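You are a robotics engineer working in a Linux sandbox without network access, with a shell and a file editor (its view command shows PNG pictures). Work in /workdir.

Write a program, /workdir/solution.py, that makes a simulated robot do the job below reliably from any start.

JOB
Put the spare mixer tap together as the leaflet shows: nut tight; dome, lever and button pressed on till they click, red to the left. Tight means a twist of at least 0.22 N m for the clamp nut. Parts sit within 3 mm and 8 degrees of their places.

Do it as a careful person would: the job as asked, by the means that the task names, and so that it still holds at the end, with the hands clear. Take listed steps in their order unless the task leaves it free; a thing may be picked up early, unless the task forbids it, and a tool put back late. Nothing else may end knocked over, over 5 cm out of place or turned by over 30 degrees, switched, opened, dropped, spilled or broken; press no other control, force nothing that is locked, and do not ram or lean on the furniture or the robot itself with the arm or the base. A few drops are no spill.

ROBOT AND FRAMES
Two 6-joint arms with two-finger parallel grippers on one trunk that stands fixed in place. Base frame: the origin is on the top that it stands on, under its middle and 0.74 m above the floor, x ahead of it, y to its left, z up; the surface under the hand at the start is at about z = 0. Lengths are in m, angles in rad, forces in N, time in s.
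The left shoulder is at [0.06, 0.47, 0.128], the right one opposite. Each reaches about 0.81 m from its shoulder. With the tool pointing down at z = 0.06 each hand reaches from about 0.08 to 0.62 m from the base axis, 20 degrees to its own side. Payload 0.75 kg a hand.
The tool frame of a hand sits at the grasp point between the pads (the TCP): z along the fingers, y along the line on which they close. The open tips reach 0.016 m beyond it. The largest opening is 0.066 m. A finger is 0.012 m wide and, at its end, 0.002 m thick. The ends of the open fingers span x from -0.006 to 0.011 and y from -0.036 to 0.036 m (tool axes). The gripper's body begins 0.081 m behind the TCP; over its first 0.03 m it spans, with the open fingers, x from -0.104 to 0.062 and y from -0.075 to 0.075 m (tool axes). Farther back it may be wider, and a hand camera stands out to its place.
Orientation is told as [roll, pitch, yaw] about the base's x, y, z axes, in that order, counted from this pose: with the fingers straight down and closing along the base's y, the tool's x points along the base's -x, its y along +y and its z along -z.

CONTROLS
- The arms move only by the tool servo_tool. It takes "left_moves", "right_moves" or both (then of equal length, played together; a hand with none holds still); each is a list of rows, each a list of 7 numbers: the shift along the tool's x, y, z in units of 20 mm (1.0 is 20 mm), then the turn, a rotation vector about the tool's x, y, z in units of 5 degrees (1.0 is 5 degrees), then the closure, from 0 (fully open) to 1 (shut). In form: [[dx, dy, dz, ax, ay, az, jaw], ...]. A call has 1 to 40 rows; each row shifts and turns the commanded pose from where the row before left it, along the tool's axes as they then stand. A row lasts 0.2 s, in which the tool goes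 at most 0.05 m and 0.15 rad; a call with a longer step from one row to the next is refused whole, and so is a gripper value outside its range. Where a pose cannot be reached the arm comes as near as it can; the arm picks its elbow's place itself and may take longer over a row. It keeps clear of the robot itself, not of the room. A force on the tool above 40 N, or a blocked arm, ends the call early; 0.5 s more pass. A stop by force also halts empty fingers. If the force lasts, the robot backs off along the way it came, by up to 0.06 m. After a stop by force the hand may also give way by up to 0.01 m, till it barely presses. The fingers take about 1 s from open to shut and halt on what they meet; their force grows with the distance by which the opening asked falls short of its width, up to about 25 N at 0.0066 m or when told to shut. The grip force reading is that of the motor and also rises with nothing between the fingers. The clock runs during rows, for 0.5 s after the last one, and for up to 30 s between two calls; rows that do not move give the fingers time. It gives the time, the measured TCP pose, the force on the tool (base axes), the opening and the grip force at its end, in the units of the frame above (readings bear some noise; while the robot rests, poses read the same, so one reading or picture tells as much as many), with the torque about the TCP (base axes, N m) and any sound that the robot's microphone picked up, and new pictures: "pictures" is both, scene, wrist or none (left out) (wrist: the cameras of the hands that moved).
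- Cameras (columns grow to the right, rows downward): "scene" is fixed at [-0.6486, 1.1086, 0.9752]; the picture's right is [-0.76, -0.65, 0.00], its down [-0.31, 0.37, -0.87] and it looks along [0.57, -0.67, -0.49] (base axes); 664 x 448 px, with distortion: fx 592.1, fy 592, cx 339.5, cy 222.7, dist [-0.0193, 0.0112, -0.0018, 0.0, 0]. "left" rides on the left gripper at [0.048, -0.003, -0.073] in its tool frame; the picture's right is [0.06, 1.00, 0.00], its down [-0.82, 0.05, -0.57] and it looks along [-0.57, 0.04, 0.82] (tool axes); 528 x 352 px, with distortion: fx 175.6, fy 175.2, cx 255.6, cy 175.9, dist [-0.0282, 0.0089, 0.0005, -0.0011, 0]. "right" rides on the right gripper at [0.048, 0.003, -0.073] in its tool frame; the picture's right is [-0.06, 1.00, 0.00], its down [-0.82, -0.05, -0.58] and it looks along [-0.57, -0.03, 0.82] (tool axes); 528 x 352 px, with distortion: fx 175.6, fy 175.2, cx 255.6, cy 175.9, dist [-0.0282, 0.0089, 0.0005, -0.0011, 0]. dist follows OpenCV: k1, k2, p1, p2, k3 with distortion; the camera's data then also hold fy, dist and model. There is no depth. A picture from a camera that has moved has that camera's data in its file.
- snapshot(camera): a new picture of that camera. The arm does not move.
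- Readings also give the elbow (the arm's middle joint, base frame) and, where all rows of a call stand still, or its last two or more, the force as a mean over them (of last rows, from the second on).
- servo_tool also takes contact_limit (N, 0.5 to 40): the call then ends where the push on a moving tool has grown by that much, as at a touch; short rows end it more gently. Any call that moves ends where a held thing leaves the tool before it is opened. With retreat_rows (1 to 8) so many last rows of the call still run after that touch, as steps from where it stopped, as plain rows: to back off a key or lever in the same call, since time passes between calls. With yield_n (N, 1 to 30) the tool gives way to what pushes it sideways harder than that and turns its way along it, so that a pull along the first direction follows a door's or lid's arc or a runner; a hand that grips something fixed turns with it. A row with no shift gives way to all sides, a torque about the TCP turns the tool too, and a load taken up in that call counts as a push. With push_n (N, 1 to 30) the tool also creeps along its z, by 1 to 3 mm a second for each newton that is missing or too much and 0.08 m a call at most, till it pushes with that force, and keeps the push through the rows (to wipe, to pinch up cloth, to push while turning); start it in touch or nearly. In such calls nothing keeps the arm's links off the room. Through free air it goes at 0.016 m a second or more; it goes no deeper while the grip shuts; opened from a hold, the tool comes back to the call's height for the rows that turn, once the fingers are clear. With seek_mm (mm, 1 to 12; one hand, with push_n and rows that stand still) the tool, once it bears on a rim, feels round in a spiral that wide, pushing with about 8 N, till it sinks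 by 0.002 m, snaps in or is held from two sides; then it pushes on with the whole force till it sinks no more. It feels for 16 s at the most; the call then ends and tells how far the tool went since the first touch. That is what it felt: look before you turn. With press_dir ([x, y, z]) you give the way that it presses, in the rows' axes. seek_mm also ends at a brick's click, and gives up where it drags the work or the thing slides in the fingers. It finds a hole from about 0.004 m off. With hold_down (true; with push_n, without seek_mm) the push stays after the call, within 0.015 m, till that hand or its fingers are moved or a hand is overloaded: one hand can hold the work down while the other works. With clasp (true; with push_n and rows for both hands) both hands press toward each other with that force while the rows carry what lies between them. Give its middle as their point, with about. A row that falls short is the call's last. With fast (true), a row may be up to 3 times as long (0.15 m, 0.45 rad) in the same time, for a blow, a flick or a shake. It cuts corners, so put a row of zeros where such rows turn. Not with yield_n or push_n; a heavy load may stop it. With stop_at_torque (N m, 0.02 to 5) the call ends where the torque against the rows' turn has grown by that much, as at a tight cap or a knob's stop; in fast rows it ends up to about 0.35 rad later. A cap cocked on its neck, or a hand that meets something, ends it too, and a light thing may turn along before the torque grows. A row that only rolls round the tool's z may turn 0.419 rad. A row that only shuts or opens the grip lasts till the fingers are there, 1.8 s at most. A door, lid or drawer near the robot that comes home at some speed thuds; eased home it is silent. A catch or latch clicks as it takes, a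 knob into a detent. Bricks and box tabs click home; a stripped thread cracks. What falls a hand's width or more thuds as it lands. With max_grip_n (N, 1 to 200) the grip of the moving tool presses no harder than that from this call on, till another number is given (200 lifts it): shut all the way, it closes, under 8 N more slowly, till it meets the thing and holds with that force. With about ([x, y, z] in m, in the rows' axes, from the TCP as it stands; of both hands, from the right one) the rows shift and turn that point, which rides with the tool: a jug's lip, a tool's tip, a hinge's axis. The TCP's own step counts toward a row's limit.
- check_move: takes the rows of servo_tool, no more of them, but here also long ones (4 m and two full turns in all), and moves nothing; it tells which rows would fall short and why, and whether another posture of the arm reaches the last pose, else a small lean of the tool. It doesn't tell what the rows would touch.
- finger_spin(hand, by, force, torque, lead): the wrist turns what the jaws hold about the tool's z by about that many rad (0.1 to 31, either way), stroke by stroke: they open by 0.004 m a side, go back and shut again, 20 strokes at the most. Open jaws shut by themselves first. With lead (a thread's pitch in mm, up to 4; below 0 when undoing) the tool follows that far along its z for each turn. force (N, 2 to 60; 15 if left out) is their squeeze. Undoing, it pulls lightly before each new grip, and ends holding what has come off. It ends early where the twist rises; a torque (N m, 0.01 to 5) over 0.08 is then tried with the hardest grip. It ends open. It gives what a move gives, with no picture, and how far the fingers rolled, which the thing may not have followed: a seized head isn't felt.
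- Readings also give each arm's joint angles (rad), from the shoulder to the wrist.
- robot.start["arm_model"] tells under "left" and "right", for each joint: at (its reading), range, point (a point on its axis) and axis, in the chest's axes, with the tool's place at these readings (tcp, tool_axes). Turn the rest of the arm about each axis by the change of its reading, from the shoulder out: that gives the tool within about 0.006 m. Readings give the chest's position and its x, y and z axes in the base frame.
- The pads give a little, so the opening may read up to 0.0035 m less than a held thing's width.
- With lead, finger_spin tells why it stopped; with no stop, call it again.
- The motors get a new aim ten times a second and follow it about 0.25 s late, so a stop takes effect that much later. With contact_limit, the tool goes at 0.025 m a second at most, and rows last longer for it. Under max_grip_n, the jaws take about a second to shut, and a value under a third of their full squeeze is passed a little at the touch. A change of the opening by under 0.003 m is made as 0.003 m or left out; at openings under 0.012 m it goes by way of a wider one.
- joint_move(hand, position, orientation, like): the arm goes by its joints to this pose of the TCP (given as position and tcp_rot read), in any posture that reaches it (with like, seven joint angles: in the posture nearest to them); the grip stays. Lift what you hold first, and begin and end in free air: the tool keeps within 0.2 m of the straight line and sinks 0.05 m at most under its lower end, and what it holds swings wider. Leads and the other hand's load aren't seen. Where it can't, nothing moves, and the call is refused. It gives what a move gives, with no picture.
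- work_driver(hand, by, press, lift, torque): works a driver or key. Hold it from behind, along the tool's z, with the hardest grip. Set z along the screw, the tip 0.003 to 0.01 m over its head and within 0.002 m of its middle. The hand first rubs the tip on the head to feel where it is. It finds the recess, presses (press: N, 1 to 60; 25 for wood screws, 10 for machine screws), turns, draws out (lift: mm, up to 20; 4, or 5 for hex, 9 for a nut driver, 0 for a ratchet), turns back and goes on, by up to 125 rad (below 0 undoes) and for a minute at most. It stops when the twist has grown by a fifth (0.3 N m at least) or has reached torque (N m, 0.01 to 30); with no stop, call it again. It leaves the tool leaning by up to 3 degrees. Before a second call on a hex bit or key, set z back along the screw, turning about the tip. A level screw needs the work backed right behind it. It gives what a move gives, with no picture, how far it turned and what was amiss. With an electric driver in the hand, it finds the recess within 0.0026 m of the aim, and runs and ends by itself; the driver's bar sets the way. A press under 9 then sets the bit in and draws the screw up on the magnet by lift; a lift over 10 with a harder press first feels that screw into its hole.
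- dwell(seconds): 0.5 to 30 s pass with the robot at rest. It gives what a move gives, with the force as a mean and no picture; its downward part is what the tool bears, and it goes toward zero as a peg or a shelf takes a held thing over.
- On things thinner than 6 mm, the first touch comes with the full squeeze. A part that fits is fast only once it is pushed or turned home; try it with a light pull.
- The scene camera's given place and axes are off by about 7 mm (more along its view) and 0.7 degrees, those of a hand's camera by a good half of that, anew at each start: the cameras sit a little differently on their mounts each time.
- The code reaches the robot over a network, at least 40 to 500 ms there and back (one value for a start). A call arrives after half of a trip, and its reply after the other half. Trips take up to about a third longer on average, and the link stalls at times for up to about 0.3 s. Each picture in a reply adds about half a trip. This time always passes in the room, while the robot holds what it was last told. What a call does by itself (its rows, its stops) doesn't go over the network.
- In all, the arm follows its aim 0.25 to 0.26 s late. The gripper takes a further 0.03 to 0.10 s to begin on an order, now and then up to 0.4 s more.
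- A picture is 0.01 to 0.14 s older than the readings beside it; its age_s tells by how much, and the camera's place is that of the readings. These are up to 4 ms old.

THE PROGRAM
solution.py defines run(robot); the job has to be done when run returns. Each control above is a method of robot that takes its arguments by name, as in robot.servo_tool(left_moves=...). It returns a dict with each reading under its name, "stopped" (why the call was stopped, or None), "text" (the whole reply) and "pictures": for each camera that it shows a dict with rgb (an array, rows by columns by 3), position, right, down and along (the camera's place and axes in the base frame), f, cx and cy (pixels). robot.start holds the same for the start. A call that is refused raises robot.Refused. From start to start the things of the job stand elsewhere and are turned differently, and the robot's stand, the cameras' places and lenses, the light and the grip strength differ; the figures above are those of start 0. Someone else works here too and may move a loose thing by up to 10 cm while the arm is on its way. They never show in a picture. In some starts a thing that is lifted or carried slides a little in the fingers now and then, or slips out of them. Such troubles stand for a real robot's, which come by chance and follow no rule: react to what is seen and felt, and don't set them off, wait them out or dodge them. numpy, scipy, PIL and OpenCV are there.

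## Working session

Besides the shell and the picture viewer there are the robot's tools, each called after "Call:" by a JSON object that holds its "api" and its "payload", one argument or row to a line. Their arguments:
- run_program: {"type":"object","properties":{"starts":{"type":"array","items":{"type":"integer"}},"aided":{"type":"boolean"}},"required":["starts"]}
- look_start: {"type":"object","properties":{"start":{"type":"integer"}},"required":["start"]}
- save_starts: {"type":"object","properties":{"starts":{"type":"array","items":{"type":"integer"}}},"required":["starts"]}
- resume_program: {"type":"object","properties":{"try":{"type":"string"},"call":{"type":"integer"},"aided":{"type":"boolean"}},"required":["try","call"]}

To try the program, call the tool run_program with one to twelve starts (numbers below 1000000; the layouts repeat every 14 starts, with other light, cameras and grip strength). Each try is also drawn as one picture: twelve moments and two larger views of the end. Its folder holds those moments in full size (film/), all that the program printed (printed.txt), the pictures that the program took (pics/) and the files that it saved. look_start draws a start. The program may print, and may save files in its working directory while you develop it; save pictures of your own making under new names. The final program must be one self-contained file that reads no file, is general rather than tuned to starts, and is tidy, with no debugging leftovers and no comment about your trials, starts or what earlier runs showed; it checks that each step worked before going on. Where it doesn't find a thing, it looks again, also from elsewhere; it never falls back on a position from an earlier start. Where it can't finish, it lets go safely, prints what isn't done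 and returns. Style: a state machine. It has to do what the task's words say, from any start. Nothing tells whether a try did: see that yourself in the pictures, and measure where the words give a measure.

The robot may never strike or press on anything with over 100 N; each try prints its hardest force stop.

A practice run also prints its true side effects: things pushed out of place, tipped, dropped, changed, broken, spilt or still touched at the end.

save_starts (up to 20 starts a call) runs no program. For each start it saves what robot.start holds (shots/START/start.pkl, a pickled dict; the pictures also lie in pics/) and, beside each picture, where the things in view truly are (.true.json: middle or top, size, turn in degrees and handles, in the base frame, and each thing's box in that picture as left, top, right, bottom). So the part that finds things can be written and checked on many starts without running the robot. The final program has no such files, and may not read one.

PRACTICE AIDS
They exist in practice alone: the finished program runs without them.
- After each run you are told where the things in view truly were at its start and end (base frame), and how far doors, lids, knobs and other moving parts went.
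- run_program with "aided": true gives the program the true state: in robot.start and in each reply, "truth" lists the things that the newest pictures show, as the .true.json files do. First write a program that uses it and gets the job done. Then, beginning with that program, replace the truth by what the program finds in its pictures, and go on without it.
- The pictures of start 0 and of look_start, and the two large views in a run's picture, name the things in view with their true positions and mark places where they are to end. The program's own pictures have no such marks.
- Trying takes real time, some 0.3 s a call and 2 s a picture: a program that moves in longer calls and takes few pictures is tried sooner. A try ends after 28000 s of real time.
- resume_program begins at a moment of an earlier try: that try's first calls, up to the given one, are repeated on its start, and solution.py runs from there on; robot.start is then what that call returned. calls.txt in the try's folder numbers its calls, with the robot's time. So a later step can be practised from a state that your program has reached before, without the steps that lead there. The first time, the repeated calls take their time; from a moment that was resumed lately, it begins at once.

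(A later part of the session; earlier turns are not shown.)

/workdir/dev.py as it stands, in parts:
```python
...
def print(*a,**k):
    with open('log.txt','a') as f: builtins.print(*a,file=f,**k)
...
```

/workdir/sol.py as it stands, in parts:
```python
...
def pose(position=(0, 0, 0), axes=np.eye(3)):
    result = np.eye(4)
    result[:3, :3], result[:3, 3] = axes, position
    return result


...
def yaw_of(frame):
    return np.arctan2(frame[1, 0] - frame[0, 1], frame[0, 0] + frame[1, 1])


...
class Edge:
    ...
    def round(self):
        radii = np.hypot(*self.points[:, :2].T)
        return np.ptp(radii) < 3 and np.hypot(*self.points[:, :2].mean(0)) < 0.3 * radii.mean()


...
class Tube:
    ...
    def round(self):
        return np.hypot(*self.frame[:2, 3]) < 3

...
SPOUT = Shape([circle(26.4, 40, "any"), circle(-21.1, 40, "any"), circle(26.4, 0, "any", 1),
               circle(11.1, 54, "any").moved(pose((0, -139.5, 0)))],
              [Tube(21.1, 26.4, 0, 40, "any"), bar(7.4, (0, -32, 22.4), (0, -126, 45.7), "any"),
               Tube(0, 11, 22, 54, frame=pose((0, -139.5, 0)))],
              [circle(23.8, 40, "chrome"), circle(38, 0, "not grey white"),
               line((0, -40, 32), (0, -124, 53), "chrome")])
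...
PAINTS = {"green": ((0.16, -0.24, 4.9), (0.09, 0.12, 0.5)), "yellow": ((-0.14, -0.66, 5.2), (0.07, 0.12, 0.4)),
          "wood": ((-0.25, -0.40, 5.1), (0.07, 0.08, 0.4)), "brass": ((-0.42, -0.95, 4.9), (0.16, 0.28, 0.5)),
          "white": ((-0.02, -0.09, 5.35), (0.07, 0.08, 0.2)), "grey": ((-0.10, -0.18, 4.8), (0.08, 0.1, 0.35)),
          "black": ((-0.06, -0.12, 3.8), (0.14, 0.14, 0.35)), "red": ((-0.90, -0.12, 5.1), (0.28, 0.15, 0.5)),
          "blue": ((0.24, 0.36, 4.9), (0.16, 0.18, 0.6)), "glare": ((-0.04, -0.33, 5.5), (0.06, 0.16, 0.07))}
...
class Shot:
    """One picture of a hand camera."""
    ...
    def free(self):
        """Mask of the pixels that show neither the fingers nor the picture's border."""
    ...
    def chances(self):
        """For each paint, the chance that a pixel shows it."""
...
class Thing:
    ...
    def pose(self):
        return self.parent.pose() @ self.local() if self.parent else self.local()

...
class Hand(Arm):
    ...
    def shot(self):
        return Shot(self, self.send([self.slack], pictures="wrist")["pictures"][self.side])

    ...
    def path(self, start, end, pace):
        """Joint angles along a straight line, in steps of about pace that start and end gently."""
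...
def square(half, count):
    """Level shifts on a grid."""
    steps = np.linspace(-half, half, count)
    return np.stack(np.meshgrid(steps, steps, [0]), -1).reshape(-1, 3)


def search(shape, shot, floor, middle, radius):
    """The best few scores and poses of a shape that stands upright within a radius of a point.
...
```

View /workdir/runs/092_start89/film.png

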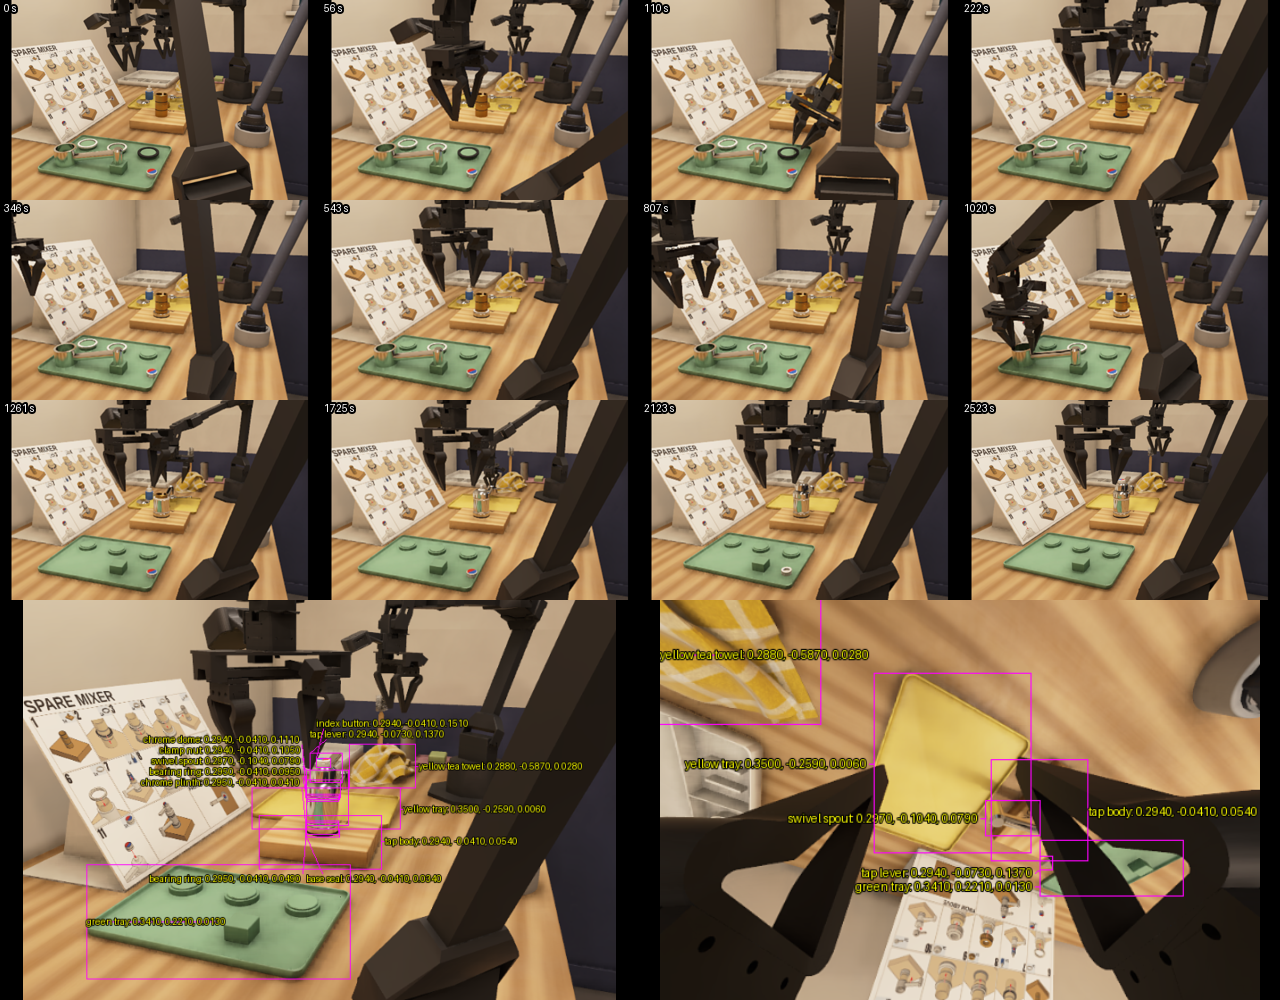

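```bash
cd /workdir && cat src/g_search.py && sed -n 1,153p src/c_shot.py && ls runs/092_start89/pics | grep png | sed -n 20,75p | tr '\n' ' ' && grep -n -A16 "^SPOUT" src/b_shapes.py | head -50
```

```text
# ---------------------------------------------------------------- searching a picture

def match(shape, shot, frame, shifts):
    """How well a picture shows a shape at a frame, for each of some small shifts of it."""
    back = inverse(shot.hand.camera())
    to_camera = back @ frame
    eye, shifts = inverse(to_camera)[:3, 3], np.float32(shifts @ back[:3, :3].T)[:, None]
    points, _, looks, number = shape.visible(shape.paints, eye)
    spots = shot.pixels(np.float32(placed(to_camera, points)) + shifts)
    paints = [sample(shot.evidence(looks[number == k][0]), spots[:, number == k]).mean(1) for k in np.unique(number)]
    score = 0.5 * sum(paints) / len(shape.paints) + np.zeros(len(shifts))
    if shape.edges:
        points, tangents, _, _ = shape.outline(eye)
        edges = shot.runs_along(placed(to_camera, points), tangents @ to_camera[:3, :3].T, shifts)
        score += edges.sum(1) / max(len(points), 1)
    return score


def key_turn(shot, frame):
    """The turn that brings a cartridge's key to the light strip on its flank; None if this side shows none."""
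    eye = placed(inverse(frame), shot.hand.camera()[:3, 3])
    angles = np.arctan2(eye[1], eye[0]) + np.radians(np.arange(-44, 45, 2))

    def lightness(radius, heights):
        red = shot.colours(frame, [[radius * heading(angle) + UP * z for z in heights] for angle in angles])[0]
        return np.log(10 + red.mean(1))

    key, flank = lightness(19.3, range(20, 33, 2)), lightness(17.2, range(4, 12, 2))
    contrast = np.convolve(key - flank, np.ones(7) / 7, "valid")
    return angles[3 + contrast.argmax()] + np.pi / 2 if contrast.max() > 0.6 else None


def button_turn(shot, frame):
    """The turn that brings a button's halves to the red and the blue in a picture; None if they are not clear."""
    angles = np.linspace(0, 2 * np.pi, 90, endpoint=False)
    spokes = [[radius * heading(angle) + UP * 11 for radius in (5, 6, 7, 8)] for angle in angles]
    red, _, blue = shot.colours(frame, spokes)
    toward_blue = np.mean(np.tanh(5 * np.log((blue + 10) / (red + 10)) + 0.5).mean(1) * np.exp(1j * angles))
    return np.angle(toward_blue) if abs(toward_blue) > 0.52 else None


def spout_turn(shot, frame):
    """The turn that brings a spout's arm and nozzle to those in a picture; None if they are not clear."""
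    turns = np.linspace(-0.25, 0.25, 51)
    scores = [match(SPOUT_ARM, shot, frame @ turned(turn), np.zeros((1, 3)))[0] for turn in turns]
    return turns[np.argmax(scores)] if max(scores) > 0.4 else None


def square(half, count):
    """Level shifts on a grid."""
    steps = np.linspace(-half, half, count)
    return np.stack(np.meshgrid(steps, steps, [0]), -1).reshape(-1, 3)


def search(shape, shot, floor, middle, radius):
    """The best few scores and poses of a shape that stands upright within a radius of a point.

    floor gives the heights at which it would stand."""
    core, back = shape.core(), inverse(shot.hand.camera())
    step, slack = (2.5, 2.0) if core.edges else (12.5, 50.0)
    cell = square((50 - step) / 2, int(50 / step))
    rings = int(radius / 50 + 0.5)
    places, scores = [], []
    for centre in square(50 * rings, 2 * rings + 1) + middle * [1, 1, 0]:
        near = placed(back, centre + cell)
        in_view = shot.shows(shot.pixels(near)).any() and near[:, 2].min() > 60
        if in_view and np.hypot(*(centre - middle)[:2]) < radius + 35:
            places.append(centre + cell + UP * floor(centre + cell)[:, None])
            scores.append(match(core, shot, pose(places[-1].mean(0)), places[-1] - places[-1].mean(0)))
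    if not places:
        return []
    places, scores, found = np.vstack(places), np.concatenate(scores), []
    yaws = np.arange(0, 2 * np.pi, 0.06) if len(core.edges) < len(shape.edges) else np.zeros(1)
    while len(found) < 3 and scores.max() > (0.3 if core.edges else 0.1):
        place = places[scores.argmax()]
        scores[np.linalg.norm(places - place, axis=1) < 25 + 2 * slack] = 0
        turns, shifts = yaws, square(slack, 3 if core.edges else 11)
        for _ in range(3):
            table = np.array([match(shape, shot, pose(place) @ turned(yaw), shifts) for yaw in turns])
            best, shift = np.unravel_index(table.argmax(), table.shape)
            place, yaw = place + shifts[shift], turns[best]
            spacing = shifts[1, 1] - shifts[0, 1] + shifts[1, 0] - shifts[0, 0]
            turns, shifts = yaw + np.diff(turns[:2]).sum() * np.linspace(-1, 1, min(len(turns), 5)), square(spacing, 5)
        found.append((table.max(), pose(place) @ turned(yaw)))
    return sorted(found, key=lambda item: -item[0])


def sight(thing, shot, frame, sigmas):
    """Takes a thing to stand at a frame, as near as a search of this picture tells."""
    thing.put(frame, doubt(60, 0, 0, 0.5) + sigmas)
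    relative = thing.seen_from(shot)
    ray = unit(placed(inverse(frame), shot.hand.camera()[:3, 3]))
    across = 3.0 if thing.shape.tubes else 8.0
    thing.belief.measure(np.vstack([(np.eye(3) - np.outer(ray, ray)) @ relative[:3], relative[5]]), np.zeros(4),
                         [across, across, across, 0.06])


# ---------------------------------------------------------------- pictures

# The edge of a finger as a hand camera sees it: tool axes, with y counted from the pad's face.
FINGER = np.array([(15.23, 17.79, -20.0), (8.03, 0.42, 17.5), (-1.67, -0.12, 16.07), (-22.8, 5.77, -41.92)])
# Colours as log(green / red), log(blue / green) and log(brightness), and how much each of the three varies.
PAINTS = {"green": ((0.16, -0.24, 4.9), (0.09, 0.12, 0.5)), "yellow": ((-0.14, -0.66, 5.2), (0.07, 0.12, 0.4)),
          "wood": ((-0.25, -0.40, 5.1), (0.07, 0.08, 0.4)), "brass": ((-0.42, -0.95, 4.9), (0.16, 0.28, 0.5)),
          "white": ((-0.02, -0.09, 5.35), (0.07, 0.08, 0.2)), "grey": ((-0.10, -0.18, 4.8), (0.08, 0.1, 0.35)),
          "black": ((-0.06, -0.12, 3.8), (0.14, 0.14, 0.35)), "red": ((-0.90, -0.12, 5.1), (0.28, 0.15, 0.5)),
          "blue": ((0.24, 0.36, 4.9), (0.16, 0.18, 0.6)), "glare": ((-0.04, -0.33, 5.5), (0.06, 0.16, 0.07))}
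STEP = 0.5      # pixels between the samples of a profile across an edge


def finger_corners(opening):
    right = FINGER + [0, opening / 2, 0]
    return right, (right * [1, -1, 1])[::-1]


def sample(image, spots):
    spots = spots.astype(np.float32)
    return cv2.remap(image, spots[..., 0], spots[..., 1], cv2.INTER_LINEAR, borderMode=cv2.BORDER_REPLICATE)


class Shot:
    """One picture of a hand camera."""

    def __init__(self, hand, picture):
        self.hand = hand
        self.rgb = picture["rgb"]
        self.focal = np.array([picture["f"], picture["fy"]]) * 0.994
        self.middle = np.array([picture["cx"], picture["cy"]])
        self.distortion = picture["dist"]
        self.image = cv2.GaussianBlur(self.rgb.astype(np.float32), (0, 0), 0.7)
        logs = np.log(self.image + 12)
        self.hue = 150 * (logs - logs.mean(2, keepdims=True))
        self.maps = {}

    def pixels(self, points):
        """Where points, given in the camera's frame, appear."""
        depth = np.maximum(points[..., 2], 1.0)
        x, y = points[..., 0] / depth, points[..., 1] / depth
        square = np.minimum(x * x + y * y, 6)
        k1, k2, p1, p2, _ = self.distortion
        gain = 1 + k1 * square + k2 * square * square
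        bent = np.stack([x * gain + 2 * p1 * x * y + p2 * (square + 2 * x * x),
                         y * gain + 2 * p2 * x * y + p1 * (square + 2 * y * y)], -1)
        return bent * self.focal + self.middle

    def colours(self, frame, points):
        """Red, green and blue at a table of points that are given in some frame."""
        return np.moveaxis(sample(self.image, self.pixels(placed(inverse(self.hand.camera()) @ frame, points))), -1, 0)

    @cached_property
    def free(self):
        """Mask of the pixels that show neither the fingers nor the picture's border."""
        mask = np.ones(self.rgb.shape[:2], np.uint8)
        for corners in finger_corners(self.hand.opening):
            a, b, c, d = self.pixels(placed(inverse(self.hand.mount()), corners))
            wedge = [b, c, c + 600 * unit(d - c), b + 600 * unit(a - b)]
            cv2.fillConvexPoly(mask, np.round(wedge).astype(np.int32), 0)
        return cv2.erode(mask, np.ones((7, 7), np.uint8), borderValue=0)

    def shows(self, spots):
        index = np.clip(np.round(spots), 0, np.array(self.free.shape[::-1]) - 1).astype(int)
        return self.free[index[..., 1], index[..., 0]] > 0

    @cached_property
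    def grain(self):
        """The doubled direction of the edge at each pixel, as a vector that is shorter than 1 for a faint one."""
        logs = np.log(self.image + 12)
        dx, dy = (cv2.Sobel(logs, -1, *order, scale=1 / 8) for order in ((1, 0), (0, 1)))
        xx, xy, yy = (dx * dx).sum(2), (dx * dy).sum(2), (dy * dy).sum(2)
        scale = self.free / (xx + yy + 0.04 ** 2)
        return cv2.GaussianBlur(np.dstack([yy - xx, -2 * xy]) * scale[..., None], (0, 0), 0.6)

    def runs_along(self, points, tangents, shifts):
        """From -1 to 1 for each shift and point in the camera's frame, how well an edge there follows its tangent."""
        along = self.pixels(points + 0.01 * tangents) - self.pixels(points)
        angles = 2 * np.arctan2(along[:, 1], along[:, 0]).astype(np.float32)
        grain = sample(self.grain, self.pixels(np.float32(points) + shifts))
        return grain[..., 0] * np.cos(angles) + grain[..., 1] * np.sin(angles)

    @cached_property
    def chances(self):
        """For each paint, the chance that a pixel shows it."""
        logs = np.log(self.rgb.astype(np.float32) + 8)
        colour = np.dstack([np.diff(cv2.GaussianBlur(logs, (0, 0), 0.5)), logs.max(2)])
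        odds = {paint: (1 + (((colour - mean) / spread) ** 2).sum(2) / 6) ** -4.5 / np.prod(spread)
                for paint, (mean, spread) in PAINTS.items()}
        total = sum(odds.values())
        chances = {paint: np.float32(odd / total) for paint, odd in odds.items()}
        chances["chrome"] = chances["grey"] + 0.7 * (chances["white"] + chances["black"])
        light = logs.mean(2)
        strokes = cv2.morphologyEx(cv2.GaussianBlur(light, (0, 0), 0.5), cv2.MORPH_BLACKHAT, np.ones((7, 7)))
        chances["ink"] = np.minimum(cv2.dilate(strokes, np.ones((5, 5))) / 0.35, 1)
        return chances

    def evidence(self, look):
        """From -1 to 1, how well each pixel agrees with a look such as "red blue" or "not green"."""
        if look not in self.maps:
            agrees = 2 * sum(self.chances[word] for word in look.split() if word != "not") - 1
            self.maps[look] = self.free * (-agrees if look.startswith("not") else agrees)
        return self.maps[look]

    def profiles(self, spots, inward, looks, reach):
        """How strong an edge of the wanted look is, from -reach to reach pixels across each spot."""
        offsets = np.arange(-reach - 2, reach + 2 + STEP / 2, STEP)
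        across = spots[:, None] + offsets[:, None] * inward[:, None]
        along = inward[:, None, ::-1] * [1, -1]
        colour, hue = (sum(sample(image, across + k * along) for k in (-1, 0, 1)) / 3
                       for image in (self.image, self.hue))
        rise, hue_rise = ((values[:, 6:-2] - values[:, 2:-6]) / 2 for values in (colour, hue))
        size, light = np.linalg.norm(rise, axis=2), colour.sum(2) / 1.7
        agrees = {"any": True, "light": rise[..., 1:].sum(2) > 0, "dark": rise.sum(2) < 0,
                  "blue": hue_rise[..., 2] > hue_rise[..., 0]}
        strength = {look: size * sign for look, sign in agrees.items()}
        strength["hue"] = np.linalg.norm(hue_rise, axis=2)
        strength["line"] = np.maximum(np.minimum(light[:, :-8], light[:, 8:]) - light[:, 4:-4], 0)
        return np.array([strength[look][row] for row, look in enumerate(looks)])


def nearest_peaks(profiles, expected, width):
    """Offset and strength of the edge that each profile has near the expected offset."""
    before, here, after = profiles[:, :-2], profiles[:, 1:-1], profiles[:, 2:]
    offsets = (np.arange(here.shape[1]) - (here.shape[1] - 1) / 2) * STEP
    offsets = offsets + STEP * np.clip(0.5 * (after - before) / (2 * here - before - after + 1e-6), -1, 1)
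    here = here * ((here >= before) & (here > after))
    best = (np.sqrt(here) * np.exp(-0.5 * ((offsets - expected[:, None]) / width) ** 2)).argmax(1)
    rows = np.arange(len(profiles))
    return offsets[rows, best], here[rows, best]


def best_guess(profiles, jacobian, covariance):
    """The likely step that brings most points of an outline onto edges, by a random search that narrows."""
    random = np.random.default_rng(0)
    values, vectors = np.linalg.eigh(covariance)
    root = vectors * np.sqrt(np.maximum(values, 0))
    motion = (jacobian @ root / STEP).astype(np.float32)
    crest = profiles / (profiles + 8)
    crest = (crest - cv2.GaussianBlur(crest, (25, 1), 6)).astype(np.float32)
    values, vectors = np.linalg.eigh(motion.T @ motion / len(motion))
    guesses = 1.3 * random.normal(size=(2400, 6))
    rows = np.arange(len(profiles))
    for blur in (3.0, 2.0, 1.2, 0.8):
        table = cv2.GaussianBlur(crest, (13, 1), blur)
        columns = np.clip(guesses @ motion.T + table.shape[1] / 2, 0, table.shape[1] - 1).astype(int)
        score = table[rows, columns].sum(1) - 0.12 * (guesses ** 2).sum(1)
        best = guesses[np.argsort(-score)[:40]]
        spread = vectors * np.minimum(0.6 * blur / np.sqrt(np.maximum(values, 1e-9)), 0.15 * blur)
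        guesses = np.vstack([best, np.repeat(best, 30, 0) + random.normal(size=(1200, 6)) @ spread.T])
    return root @ best[0]


057_left.png 060_left.png 069_left.png 073_left.png 078_left.png 081_left.png 083_left.png 085_left.png 088_left.png 096_left.png 098_left.png 1005_right.png 1007_right.png 1009_right.png 1011_right.png 1013_right.png 1015_right.png 101_left.png 1026_left.png 1029_left.png 1032_left.png 1035_left.png 1037_left.png 1040_left.png 1043_left.png 1046_left.png 1048_left.png 1051_left.png 1054_left.png 1058_left.png 1060_left.png 1063_left.png 1066_left.png 1069_left.png 1071_left.png 1074_left.png 1077_left.png 1080_left.png 1082_left.png 1086_right.png 1089_right.png 1092_right.png 1099_right.png 1101_right.png 1103_right.png 1107_right.png 1111_right.png 1113_right.png 1115_right.png 1117_right.png 1119_right.png 1133_right.png 1135_right.png 1137_right.png 1146_right.png 127_left.png 185:SPOUT = Shape([circle(26.4, 40, "any"), circle(-21.1, 40, "any"), circle(26.4, 0, "any", 1),
186-               circle(11.1, 54, "any").moved(pose((0, -139.5, 0)))],
187-              [Tube(21.1, 26.4, 0, 40, "any"), bar(7.4, (0, -32, 22.4), (0, -126, 45.7), "any"),
188-               Tube(0, 11, 22, 54, frame=pose((0, -139.5, 0)))],
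189-              [circle(23.8, 40, "chrome"), circle(38, 0, "not grey white"),
190-               line((0, -40, 32), (0, -124, 53), "chrome")])
191:SPOUT_ARM = Shape(SPOUT.edges[3:], [SPOUT.tubes[1], replace(SPOUT.tubes[2], look="any")],
192-                  [SPOUT.paints[2], circle(7, 54, "chrome").moved(SPOUT.tubes[2].frame),
193-                   *(line((x, -45, 25.6), (x, -124, 45.2), "not chrome") for x in (-12, 12))])
194-CARTRIDGE = Shape([circle(17.4, 37, "blue"), circle(17.2, 1, "blue", 1), circle(12, 50, "light"),
195-                   circle(-12, 37, "blue", 1), *rectangle(4.4, 4.4, 64, "light"),
196-                   *polyline([(-2.8, -19.5, 36), (-2.8, -19.5, 17), (2.8, -19.5, 17), (2.8, -19.5, 36)],
197-                             "light", (0, -1, 0))],
198-                  [Tube(0, 17.2, 0, 37, "blue"), Tube(0, 12, 37, 50), Tube(0, 4.4, 50, 64)],
199-                  [circle(14.7, 37, "blue"), circle(17.2, 9, "blue", 1), circle(8.5, 50, "grey white"),
200-                   line((0, -19.5, 18), (0, -19.5, 35), "grey white", (0, -1, 0))])
201-NUT = Shape([circle(24.1, 16, "any", -1), circle(-12.4, 16, "any"), circle(27.2, 0, "any", 1)],
202-            [Tube(12.5, 24, 0, 16), Tube(12.5, 27, 0, 3)],
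203-            [circle(16, 16, "brass glare yellow"), circle(22, 16, "brass glare yellow"),
204-             circle(33, 0, "yellow glare green wood")])
205-DOME = Shape([circle(-12.5, 22, "any"), circle(28.2, 14, "any")], [Tube(12.7, 28, 0, 14), Tube(12.7, 18, 14, 21)],
206-             [circle(16, 21.5, "chrome"), circle(23, 18.5, "chrome"), circle(36, 0, "not grey white")])
207-LEVER = Shape([circle(7.1, 27.5, "light"), circle(21.4, 18.3, "any", gap=0.5), circle(18, 23, "any"),
```

```bash
cd /workdir && awk '$2>330 && $2<440' runs/092_start89/calls.txt | tr '\n' ';' | cut -c1-1500; echo; cat crp.py; cat runs/092_start89/pics/$(ls runs/092_start89/pics | grep json | sed -n 40p) | head -c 900
```

```text
163 335.3 s servo_tool;164 336.2 s servo_tool;165 339.6 s servo_tool;166 340.5 s servo_tool;167 346.5 s servo_tool;168 347.4 s servo_tool;169 351.9 s servo_tool;170 352.9 s servo_tool;171 356.4 s servo_tool;172 360.5 s servo_tool;173 361.4 s servo_tool;174 363.0 s check_move;175 368.9 s servo_tool;176 372.8 s servo_tool;177 373.8 s servo_tool;178 375.6 s servo_tool;179 376.5 s servo_tool;180 378.7 s servo_tool;181 379.6 s servo_tool;182 381.6 s servo_tool;183 383.3 s servo_tool;184 384.2 s servo_tool;185 386.0 s servo_tool;186 387.9 s servo_tool;187 390.2 s servo_tool;188 391.1 s servo_tool;189 396.0 s servo_tool;190 396.9 s servo_tool;191 399.5 s servo_tool;192 400.4 s servo_tool;193 402.4 s servo_tool;194 403.4 s servo_tool;195 405.4 s servo_tool;196 406.3 s servo_tool;197 408.1 s servo_tool;198 410.4 s servo_tool;199 412.7 s servo_tool;200 414.3 s servo_tool;201 416.6 s servo_tool;202 419.4 s servo_tool;203 421.7 s servo_tool;204 423.2 s servo_tool;205 424.3 s servo_tool;206 427.4 s servo_tool;207 430.1 s servo_tool;208 430.9 s servo_tool;209 432.4 s servo_tool;210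 434.1 s servo_tool;211 435.0 s servo_tool;212 439.2 s servo_tool;

import cv2,sys,numpy as np
# crp.py run name name ... : centre crops, three to a row
P=f'/workdir/runs/{sys.argv[1]}/pics/'
ims=[cv2.imread(P+f"{int(n[:-1]):03d}_{'left' if n[-1]=='l' else 'right'}.png") for n in sys.argv[2:]]
ims=[cv2.resize(i[50:290,130:400],None,fx=1.7,fy=1.7,interpolation=cv2.INTER_CUBIC) for i in ims]
while len(ims)%3: ims.append(ims[0]*0)
cv2.imwrite('/workdir/v/a.png',np.vstack([np.hstack(ims[k:k+3]) for k in range(0,len(ims),3)]))
{"position": [0.2509, 0.3867, 0.2713], "right": [0.7722, 0.6323, 0.0619], "down": [0.4756, -0.6399, 0.6036], "along": [0.4213, -0.4366, -0.7949], "f": 175.6, "cx": 255.6, "cy": 175.9, "fy": 175.2, "dist": [-0.0282, 0.0089, 0.0005, -0.0011, 0], "model": "radial", "age_s": 0.039}
```

```bash
cd /workdir && cat > t45.py <<'EOF'
from sol import *
import json,glob,sys,re
run=sys.argv[1]; lo,hi=int(sys.argv[2]),int(sys.argv[3])
for f in sorted(glob.glob(f'runs/{run}/pics/*.json'),key=lambda f:int(f.split('/')[-1].split('_')[0])):
    n=int(f.split('/')[-1].split('_')[0])
    if lo<=n<=hi:
        j=json.load(open(f)); print(f.split('/')[-1][:-5],np.round(np.array(j['position'])*1e3),np.round(j['along'],2))
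EOF
python t45.py 092_start89 225 420 | head -60; awk '$1%10==0 && $1>220 && $1<460' runs/092_start89/calls.txt | tr '\n' ';'
```

```text
226_left [383. 212. 137.] [ 0.6  -0.32 -0.73]
228_left [264.  -6. 223.] [ 0.33 -0.6  -0.72]
230_left [262.  -5. 201.] [ 0.34 -0.59 -0.73]
232_left [263.  -6. 201.] [ 0.34 -0.6  -0.73]
234_left [262.  -6. 191.] [ 0.34 -0.59 -0.73]
247_left [238.  52. 223.] [ 0.31 -0.53 -0.79]
250_left [238.  52. 223.] [ 0.3  -0.54 -0.79]
253_left [323. 241. 279.] [ 0.62  0.01 -0.78]
255_left [234. 244. 280.] [ 0.63  0.01 -0.78]
257_left [400. 239. 280.] [ 0.62  0.02 -0.79]
259_left [327. 375. 278.] [ 0.61  0.02 -0.79]
262_left [140. 244. 280.] [ 0.63 -0.   -0.78]
264_left [234. 380. 280.] [ 0.62  0.02 -0.78]
266_left [317.  49. 283.] [ 0.63  0.01 -0.78]
268_left [224.  47. 279.] [ 0.63  0.   -0.78]
271_left [404. 372. 278.] [ 0.61  0.03 -0.79]
273_left [149. 379. 282.] [ 0.62  0.01 -0.78]
276_right [325. -63. 285.] [ 0.57 -0.   -0.82]
278_right [232. -63. 283.] [ 0.57 -0.   -0.82]
282_left [132.  52. 284.] [ 0.63 -0.01 -0.78]
285_right [142. -64. 286.] [ 0.58 -0.01 -0.82]
287_right [ 320. -251.  283.] [ 0.56  0.   -0.83]
289_right [ 228. -253.  282.] [ 0.56  0.   -0.83]
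292_right [ 400. -254.  281.] [ 0.56  0.   -0.83]
294_right [ 318. -384.  278.] [ 0.56  0.01 -0.83]
296_right [ 138. -254.  282.] [ 0.57  0.   -0.82]
298_right [ 227. -383.  279.] [ 0.56  0.01 -0.83]
300_right [ 399. -385.  279.] [ 0.56  0.01 -0.83]
302_right [ 138. -382.  281.] [ 0.56  0.   -0.83]
308_left [324. 242. 282.] [ 0.62  0.02 -0.78]
312_left [196. 191. 241.] [ 0.47 -0.41 -0.78]
315_left [339. 335. 237.] [ 0.46 -0.39 -0.79]
318_left [232. 298. 238.] [ 0.47 -0.4  -0.79]
321_left [232. 243. 282.] [ 0.63  0.01 -0.78]
325_left [272. 102. 240.] [ 0.47 -0.42 -0.78]
328_left [417. 244. 238.] [ 0.46 -0.4  -0.79]
331_left [312. 209. 239.] [ 0.47 -0.41 -0.78]
333_left [400. 238. 281.] [ 0.62  0.02 -0.78]
337_left [283. 214. 238.] [ 0.55 -0.29 -0.78]
340_left [384. 389. 238.] [ 0.54 -0.27 -0.8 ]
343_left [292. 329. 238.] [ 0.54 -0.28 -0.79]
345_left [325. 376. 279.] [ 0.61  0.02 -0.79]
349_left [299. 172. 240.] [ 0.53 -0.33 -0.78]
352_left [417. 336. 239.] [ 0.52 -0.31 -0.8 ]
355_left [319. 283. 235.] [ 0.52 -0.32 -0.79]
359_left [427. 382. 205.] [ 0.07 -0.81 -0.58]
361_left [428. 361. 154.] [ 0.07 -0.81 -0.58]
363_left [428. 350. 121.] [ 0.06 -0.81 -0.58]
369_left [430. 349. 104.] [ 0.06 -0.8  -0.6 ]
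376_left [402. 236. 280.] [ 0.62  0.04 -0.78]
380_left [428. 115. 229.] [ 0.6  -0.3  -0.74]
383_left [533. 285. 230.] [ 0.59 -0.29 -0.75]
386_left [442. 224. 240.] [ 0.55 -0.26 -0.79]
388_left [407. 368. 280.] [ 0.61  0.04 -0.79]
392_left [284. 192. 237.] [ 0.54 -0.3  -0.79]
395_left [395. 363. 242.] [ 0.53 -0.28 -0.8 ]
398_left [300. 306. 237.] [ 0.54 -0.29 -0.79]
401_left [436. 352. 223.] [ 0.07 -0.68 -0.73]
403_left [438. 342. 171.] [ 0.06 -0.69 -0.72]
405_left [436. 336. 138.] [ 0.06 -0.69 -0.72]
230 490.9 s servo_tool;240 522.3 s servo_tool;250 549.4 s servo_tool;260 576.4 s servo_tool;270 622.1 s check_move;280 687.0 s servo_tool;290 750.5 s servo_tool;300 812.3 s check_move;310 846.1 s servo_tool;320 861.9 s servo_tool;330 911.9 s servo_tool;340 973.6 s check_move;350 1008.4 s servo_tool;360 1029.1 s servo_tool;370 1042.0 s servo_tool;380 1060.0 s servo_tool;390 1075.0 s servo_tool;400 1092.7 s servo_tool;410 1116.2 s servo_tool;420 1140.0 s servo_tool;430 1167.4 s servo_tool;440 1194.3 s servo_tool;450 1210.8 s servo_tool;
```

```bash
cd /workdir && P=runs/092_start89/pics; cat v1.py; python - <<'EOF'
import cv2,numpy as np
P='/workdir/runs/092_start89/pics/'
ims=[cv2.imread(P+f'{n}_left.png') for n in (253,255,259,264)]
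cv2.imwrite('/workdir/v/a.png',cv2.resize(np.vstack([np.hstack(ims[:2]),np.hstack(ims[2:])]),None,fx=1.3,fy=1.3,interpolation=cv2.INTER_CUBIC))
EOF
```

```text
import cv2,sys,numpy as np
out=sys.argv[1]; ims=[cv2.imread(p) for p in sys.argv[2:]]
h=min(i.shape[0] for i in ims); ims=[cv2.resize(i,None,fx=h/i.shape[0],fy=h/i.shape[0]) for i in ims]
w=max(i.shape[1] for i in ims); ims=[np.pad(i,((0,0),(0,w-i.shape[1]),(0,0))) for i in ims]
if len(ims)%2: ims.append(ims[0]*0)
im=np.vstack([np.hstack(ims[k:k+2]) for k in range(0,len(ims),2)])
s=min(1,1500/im.shape[1]); cv2.imwrite(out,cv2.resize(im,None,fx=s,fy=s,interpolation=cv2.INTER_AREA))
```

View /workdir/v/a.png

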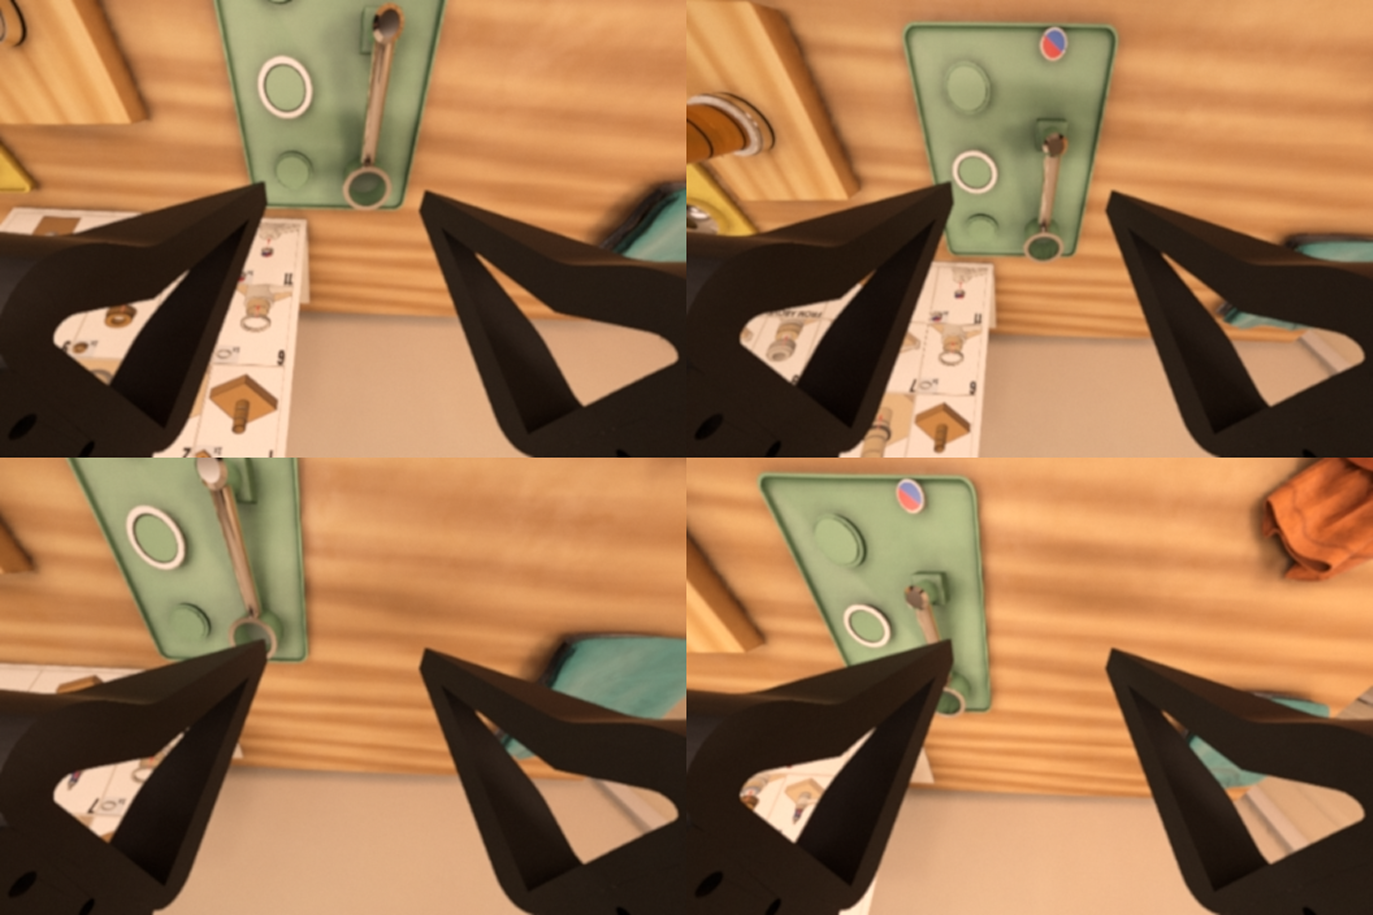

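```bash
cd /workdir && cat > t46.py <<'EOF'
from sol import *
import json,glob,sys,re
np.set_printoptions(precision=2,suppress=True,linewidth=200)
class H:
    opening=66.
    def __init__(s,j,side):
        s.cam=pose(1e3*np.array(j['position']),Rotation.from_matrix(np.transpose([j['right'],j['down'],j['along']])).as_matrix())
        s.sign=g=1 if side=='left' else -1
        axes=np.transpose([(0.0599*g,0.9982,0),(-0.8167,0.0489*g,-0.575),(-0.5739,0.0346*g,0.8182)])
        s.m=pose((47.6,-2.8*g,-73.5),Rotation.from_matrix(axes).as_matrix())
    def camera(s): return s.cam
    def mount(s): return s.m
def load(path,gain=1):
    j=json.load(open(path+'.json')); j['rgb']=np.clip(cv2.imread(path+'.png')[...,::-1]*np.array(gain),0,255).astype(np.uint8)
    return Shot(H(j,path.split('_')[-1]),j)
def colour(shot):
    logs=np.log(shot.rgb.astype(np.float32)+8); return np.dstack([np.diff(cv2.GaussianBlur(logs,(0,0),.5)),logs.max(2)])
if __name__=='__main__':
    for run in sorted(glob.glob('runs/092_*')+glob.glob('runs/088_*')):
        out=run[5:]
        for side in ('left','right'):
            s=load(f'{run}/pics/000_{side}'); c=colour(s)
            for p in ('green' if side=='left' else 'yellow','wood'):
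                m=(s.chances[p]>.6)&(s.free>0); out+=f' | {side[0]} {p} {np.median(c[m],0)}'
        print(out)
    for n in (253,255):
      for gain in ((1,1,1),(.95,1,1.05),(.9,1,1.1)):
        s=load(f'runs/092_start89/pics/{n}_left',gain)
        print(n,gain,[(round(float(a),2),*map(int,f[:2,3]),int(np.degrees(yaw_of(f)))) for a,f in search(SPOUT,s,lambda p:np.full(len(p),4.),np.array([340.,0,0]),500)])
EOF
python t46.py; grep -n -B1 -A22 "def calibrate" src/*.py | cut -d- -f3- | head -40
```

```text
088_start73 | l green [ 0.2  -0.18  4.89] | l wood [-0.22 -0.34  5.06] | r yellow [-0.16 -0.63  5.16] | r wood [-0.23 -0.35  5.05]
088_start74 | l green [ 0.16 -0.27  4.91] | l wood [-0.26 -0.41  5.11] | r yellow [-0.19 -0.66  5.25] | r wood [-0.27 -0.4   5.12]
088_start75 | l green [ 0.13 -0.26  4.9 ] | l wood [-0.28 -0.4   5.18] | r yellow [-0.17 -0.62  5.11] | r wood [-0.25 -0.37  5.  ]
088_start76 | l green [ 0.14 -0.25  4.95] | l wood [-0.27 -0.39  5.18] | r yellow [-0.18 -0.66  5.34] | r wood [-0.26 -0.41  5.24]
088_start77 | l green [ 0.16 -0.22  4.87] | l wood [-0.26 -0.38  5.12] | r yellow [-0.16 -0.63  5.26] | r wood [-0.24 -0.37  5.12]
088_start78 | l green [ 0.12 -0.24  5.14] | l wood [-0.27 -0.39  5.4 ] | r yellow [-0.18 -0.64  5.31] | r wood [-0.26 -0.4   5.21]
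088_start79 | l green [ 0.17 -0.25  4.97] | l wood [-0.25 -0.41  5.21] | r yellow [-0.16 -0.66  5.37] | r wood [-0.24 -0.4   5.25]
088_start80 | l green [ 0.23 -0.2   4.9 ] | l wood [-0.21 -0.35  5.08] | r yellow [-0.13 -0.58  5.21] | r wood [-0.21 -0.34  5.06]
088_start81 | l green [ 0.12 -0.28  4.93] | l wood [-0.28 -0.42  5.18] | r yellow [-0.19 -0.67  5.17] | r wood [-0.27 -0.42  5.08]
088_start82 | l green [ 0.16 -0.3   5.  ] | l wood [-0.24 -0.44  5.22] | r yellow [-0.2  -0.7   5.24] | r wood [-0.27 -0.46  5.12]
088_start83 | l green [ 0.15 -0.2   5.23] | l wood [-0.24 -0.34  5.4 ] | r yellow [-0.18 -0.6   5.32] | r wood [-0.26 -0.35  5.21]
088_start84 | l green [ 0.19 -0.21  5.15] | l wood [-0.22 -0.36  5.3 ] | r yellow [-0.12 -0.6   5.29] | r wood [-0.21 -0.35  5.19]
092_start85 | l green [ 0.21 -0.26  4.88] | l wood [-0.23 -0.41  5.06] | r yellow [-0.16 -0.68  5.31] | r wood [-0.23 -0.4   5.2 ]
092_start86 | l green [ 0.16 -0.25  4.94] | l wood [-0.25 -0.4   5.19] | r yellow [-0.14 -0.59  5.19] | r wood [-0.22 -0.39  5.08]
092_start87 | l green [ 0.09 -0.27  4.99] | l wood [-0.32 -0.42  5.23] | r yellow [-0.15 -0.65  5.2 ] | r wood [-0.23 -0.38  5.09]
092_start88 | l green [ 0.2  -0.19  5.11] | l wood [-0.21 -0.35  5.27] | r yellow [-0.13 -0.6   5.33] | r wood [-0.22 -0.37  5.24]
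092_start89 | l green [ 0.06 -0.4   4.57] | l wood [-0.34 -0.44  5.36] | r yellow [-0.17 -0.67  5.46] | r wood [-0.26 -0.42  5.37]
092_start90 | l green [ 0.17 -0.25  5.  ] | l wood [-0.25 -0.39  5.18] | r yellow [-0.06 -0.61  4.95] | r wood [-0.17 -0.38  4.78]
092_start91 | l green [ 0.2  -0.21  4.9 ] | l wood [-0.23 -0.37  5.12] | r yellow [-0.15 -0.64  5.19] | r wood [-0.22 -0.4   5.07]
092_start92 | l green [ 0.16 -0.21  5.06] | l wood [-0.22 -0.36  5.25] | r yellow [-0.14 -0.63  5.29] | r wood [-0.22 -0.36  5.21]
092_start93 | l green [ 0.13 -0.28  5.15] | l wood [-0.23 -0.43  5.34] | r yellow [-0.15 -0.7   5.33] | r wood [-0.24 -0.45  5.25]
092_start94 | l green [ 0.14 -0.24  4.72] | l wood [-0.28 -0.4   4.98] | r yellow [-0.21 -0.68  5.28] | r wood [-0.28 -0.4   5.18]
092_start95 | l green [ 0.18 -0.23  4.9 ] | l wood [-0.23 -0.37  5.11] | r yellow [-0.13 -0.57  5.08] | r wood [-0.22 -0.38  4.97]
092_start96 | l green [ 0.18 -0.19  4.99] | l wood [-0.25 -0.34  5.23] | r yellow [-0.17 -0.59  5.24] | r wood [-0.24 -0.38  5.14]
253 (1, 1, 1) [(0.5, 449, 282, -89), (0.49, 353, 194, 69), (0.42, 755, 98, -121)]
253 (0.95, 1, 1.05) [(0.85, 448, 283, -88), (0.5, 353, 195, -56), (0.49, 754, 97, -121)]
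253 (0.9, 1, 1.1) [(0.99, 449, 283, -89), (0.53, 353, 196, -55), (0.52, 754, 97, -121)]
255 (1, 1, 1) [(0.5, 348, 193, -72), (0.49, 456, 279, -83), (0.42, 845, 82, 51)]
255 (0.95, 1, 1.05) [(0.8, 457, 280, -87), (0.56, 346, 193, 54), (0.45, 300, -52, -107)]
255 (0.9, 1, 1.1) [(0.94, 458, 279, -90), (0.65, 346, 193, 53), (0.47, 300, -54, -110)]

src/f_track.py:92:def calibrate(shot):
    """Finds how the camera sits on its hand from the outline of the open fingers."""
    hand, belief = shot.hand, shot.hand.belief
    edges = [line(a, b, "dark") for corners in finger_corners(hand.opening) for a, b in zip(corners, corners[1:])]
    points, tangents = np.vstack([e.points for e in edges]), np.vstack([e.tangents for e in edges])
    shade = np.log(np.minimum(shot.image.max(2), 110) + 10)

    def project():
        to_camera = inverse(hand.mount())
        spots = shot.pixels(placed(to_camera, points))
        slopes = np.stack([shot.pixels(placed(to_camera, points + 0.01 * axis)) - spots
                           for axis in np.eye(3)], 1) / 0.01
        return spots, slopes, unit(np.einsum("nk,nki->ni", tangents, slopes))[:, ::-1] * [1, -1]

    prior = belief.mean.copy()
    for span, count, width in ((18, 29, 3), (2.5, 11, 2)):
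        grid = np.stack(np.meshgrid(*[np.linspace(-span, span, count)] * 3), -1).reshape(-1, 1, 3)
        spots, across = shot.pixels(placed(inverse(hand.mount()), points - grid)), width * project()[2]
        contrast = np.clip(sample(shade, spots - across) - sample(shade, spots + across), 0, 0.7)
        belief.mean[hand.mounting][:3] += grid[contrast.mean(1).argmax(), 0]
    jacobian = np.eye(Belief.SIZE)[hand.mounting]
    for width in (2.0, 1.2, 1.0):
        spots, slopes, inward = project()
```

```bash
cd /workdir && cat > t47.py <<'EOF'
from t46 import *
import time
def cast(shot,names=('green','yellow','wood')):
    c=colour(shot)[::5,::5][shot.free[::5,::5]>0]
    grid=square(.21,15)[:,None]
    def like(grid):
        return np.log(1e-2+sum((1+(((c-grid-PAINTS[p][0])/PAINTS[p][1])**2).sum(2)/6)**-4.5 for p in names)).mean(1)
    best=grid[like(grid).argmax()]
    grid=best+square(.02,9)[:,None]
    return grid[like(grid).argmax(),0,:2]
if __name__=='__main__':
    A=[]
    for run in sorted(glob.glob('runs/092_*')+glob.glob('runs/088_*')):
        out=run[5:]
        for side in ('left','right'):
            t=time.time(); a=cast(load(f'{run}/pics/000_{side}')); t=time.time()-t
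            fs=sorted(glob.glob(f'{run}/pics/*_{side}.png'))[3::11]
            b=np.array([cast(load(f[:-4])) for f in fs]); A.append(np.r_[a,np.median(b,0)])
            out+=f' | {side[0]} {a} others {np.median(b,0)} sd {b.std(0)}'
        print(out)
    A=np.array(A); print(A.mean(0),A.std(0),(A[:,:2]-A[:,2:]).std(0),t)
EOF
timeout 560 python t47.py
```

```text
088_start73 | l [0.02 0.08] others [0.02 0.08] sd [0.04 0.05] | r [-0.01  0.07] others [0.01 0.08] sd [0.01 0.01]
088_start74 | l [-0.04 -0.01] others [-0.13  0.17] sd [0.05 0.09] | r [-0.05  0.02] others [-0.04  0.03] sd [0.   0.01]
088_start75 | l [-0.05  0.01] others [-0.05  0.01] sd [0.05 0.09] | r [-0.03  0.05] others [-0.02  0.05] sd [0. 0.]
088_start76 | l [-0.04  0.01] others [-0.04  0.01] sd [0.05 0.1 ] | r [-0.04  0.02] others [-0.11  0.18] sd [0.05 0.09]
088_start77 | l [-0.03  0.03] others [-0.02  0.03] sd [0.   0.01] | r [-0.01  0.06] others [-0.04  0.14] sd [0.05 0.08]
088_start78 | l [-0.04  0.02] others [-0.14  0.2 ] sd [0.05 0.11] | r [-0.05  0.04] others [-0.08  0.11] sd [0.05 0.1 ]
088_start79 | l [-0.01  0.01] others [-0.02  0.01] sd [0.06 0.11] | r [-0.02  0.02] others [-0.1   0.18] sd [0.05 0.08]
088_start80 | l [0.03 0.07] others [0.04 0.07] sd [0.06 0.08] | r [0.01 0.1 ] others [0.04 0.08] sd [0.01 0.01]
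088_start81 | l [-0.05 -0.01] others [-0.1   0.07] sd [0.07 0.09] | r [-0.05  0.  ] others [-0.13  0.19] sd [0.04 0.11]
088_start82 | l [-0.02 -0.04] others [-0.01 -0.04] sd [0.05 0.1 ] | r [-0.06 -0.04] others [-0.06 -0.04] sd [0.05 0.11]
088_start83 | l [-0.01  0.08] others [-0.02  0.08] sd [0.06 0.09] | r [-0.04  0.07] others [-0.09  0.15] sd [0.05 0.08]
088_start84 | l [0.03 0.06] others [0.03 0.07] sd [0.06 0.08] | r [0.04 0.08] others [-0.04  0.23] sd [0.05 0.06]
092_start85 | l [0.01 0.01] others [0.01 0.  ] sd [0.04 0.08] | r [0.01 0.01] others [-0.08  0.18] sd [0.05 0.09]
092_start86 | l [-0.01  0.01] others [-0.02  0.01] sd [0.06 0.09] | r [-0.07  0.18] others [-0.04  0.13] sd [0.05 0.11]
092_start87 | l [-0.1  -0.01] others [-0.18  0.2 ] sd [0.05 0.12] | r [-0.01  0.05] others [0.01 0.06] sd [0.03 0.06]
092_start88 | l [0.03 0.08] others [-0.07  0.2 ] sd [0.06 0.07] | r [0.01 0.07] others [0.04 0.07] sd [0.04 0.08]
092_start89 | l [-0.15 -0.05] others [-0.14 -0.05] sd [0.04 0.1 ] | r [-0.02  0.01] others [-0.01  0.01] sd [0.04 0.09]
092_start90 | l [-0.01  0.01] others [-0.01  0.01] sd [0.06 0.11] | r [0.09 0.1 ] others [0.1 0.1] sd [0.03 0.04]
092_start91 | l [0.01 0.05] others [0.02 0.05] sd [0.   0.01] | r [0.01 0.02] others [-0.07  0.2 ] sd [0.04 0.08]
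092_start92 | l [0.01 0.06] others [0.01 0.05] sd [0.04 0.06] | r [0.01 0.07] others [0.01 0.06] sd [0.04 0.07]
092_start93 | l [-0.08  0.17] others [-0.09  0.14] sd [0.05 0.11] | r [-0.02 -0.02] others [-0.03 -0.02] sd [0.04 0.12]
092_start94 | l [-0.05  0.01] others [-0.04  0.01] sd [0.06 0.1 ] | r [-0.07  0.02] others [-0.11  0.08] sd [0.04 0.11]
092_start95 | l [-0.01  0.04] others [-0.1   0.18] sd [0.07 0.09] | r [0.01 0.06] others [-0.05  0.15] sd [0.05 0.1 ]
092_start96 | l [-0.01  0.07] others [-0.01  0.07] sd [0.04 0.06] | r [-0.02  0.06] others [-0.1   0.21] sd [0.05 0.09]
[-0.02  0.04 -0.04  0.09] [0.04 0.05 0.06 0.08] [0.04 0.07] 0.21383404731750488
```

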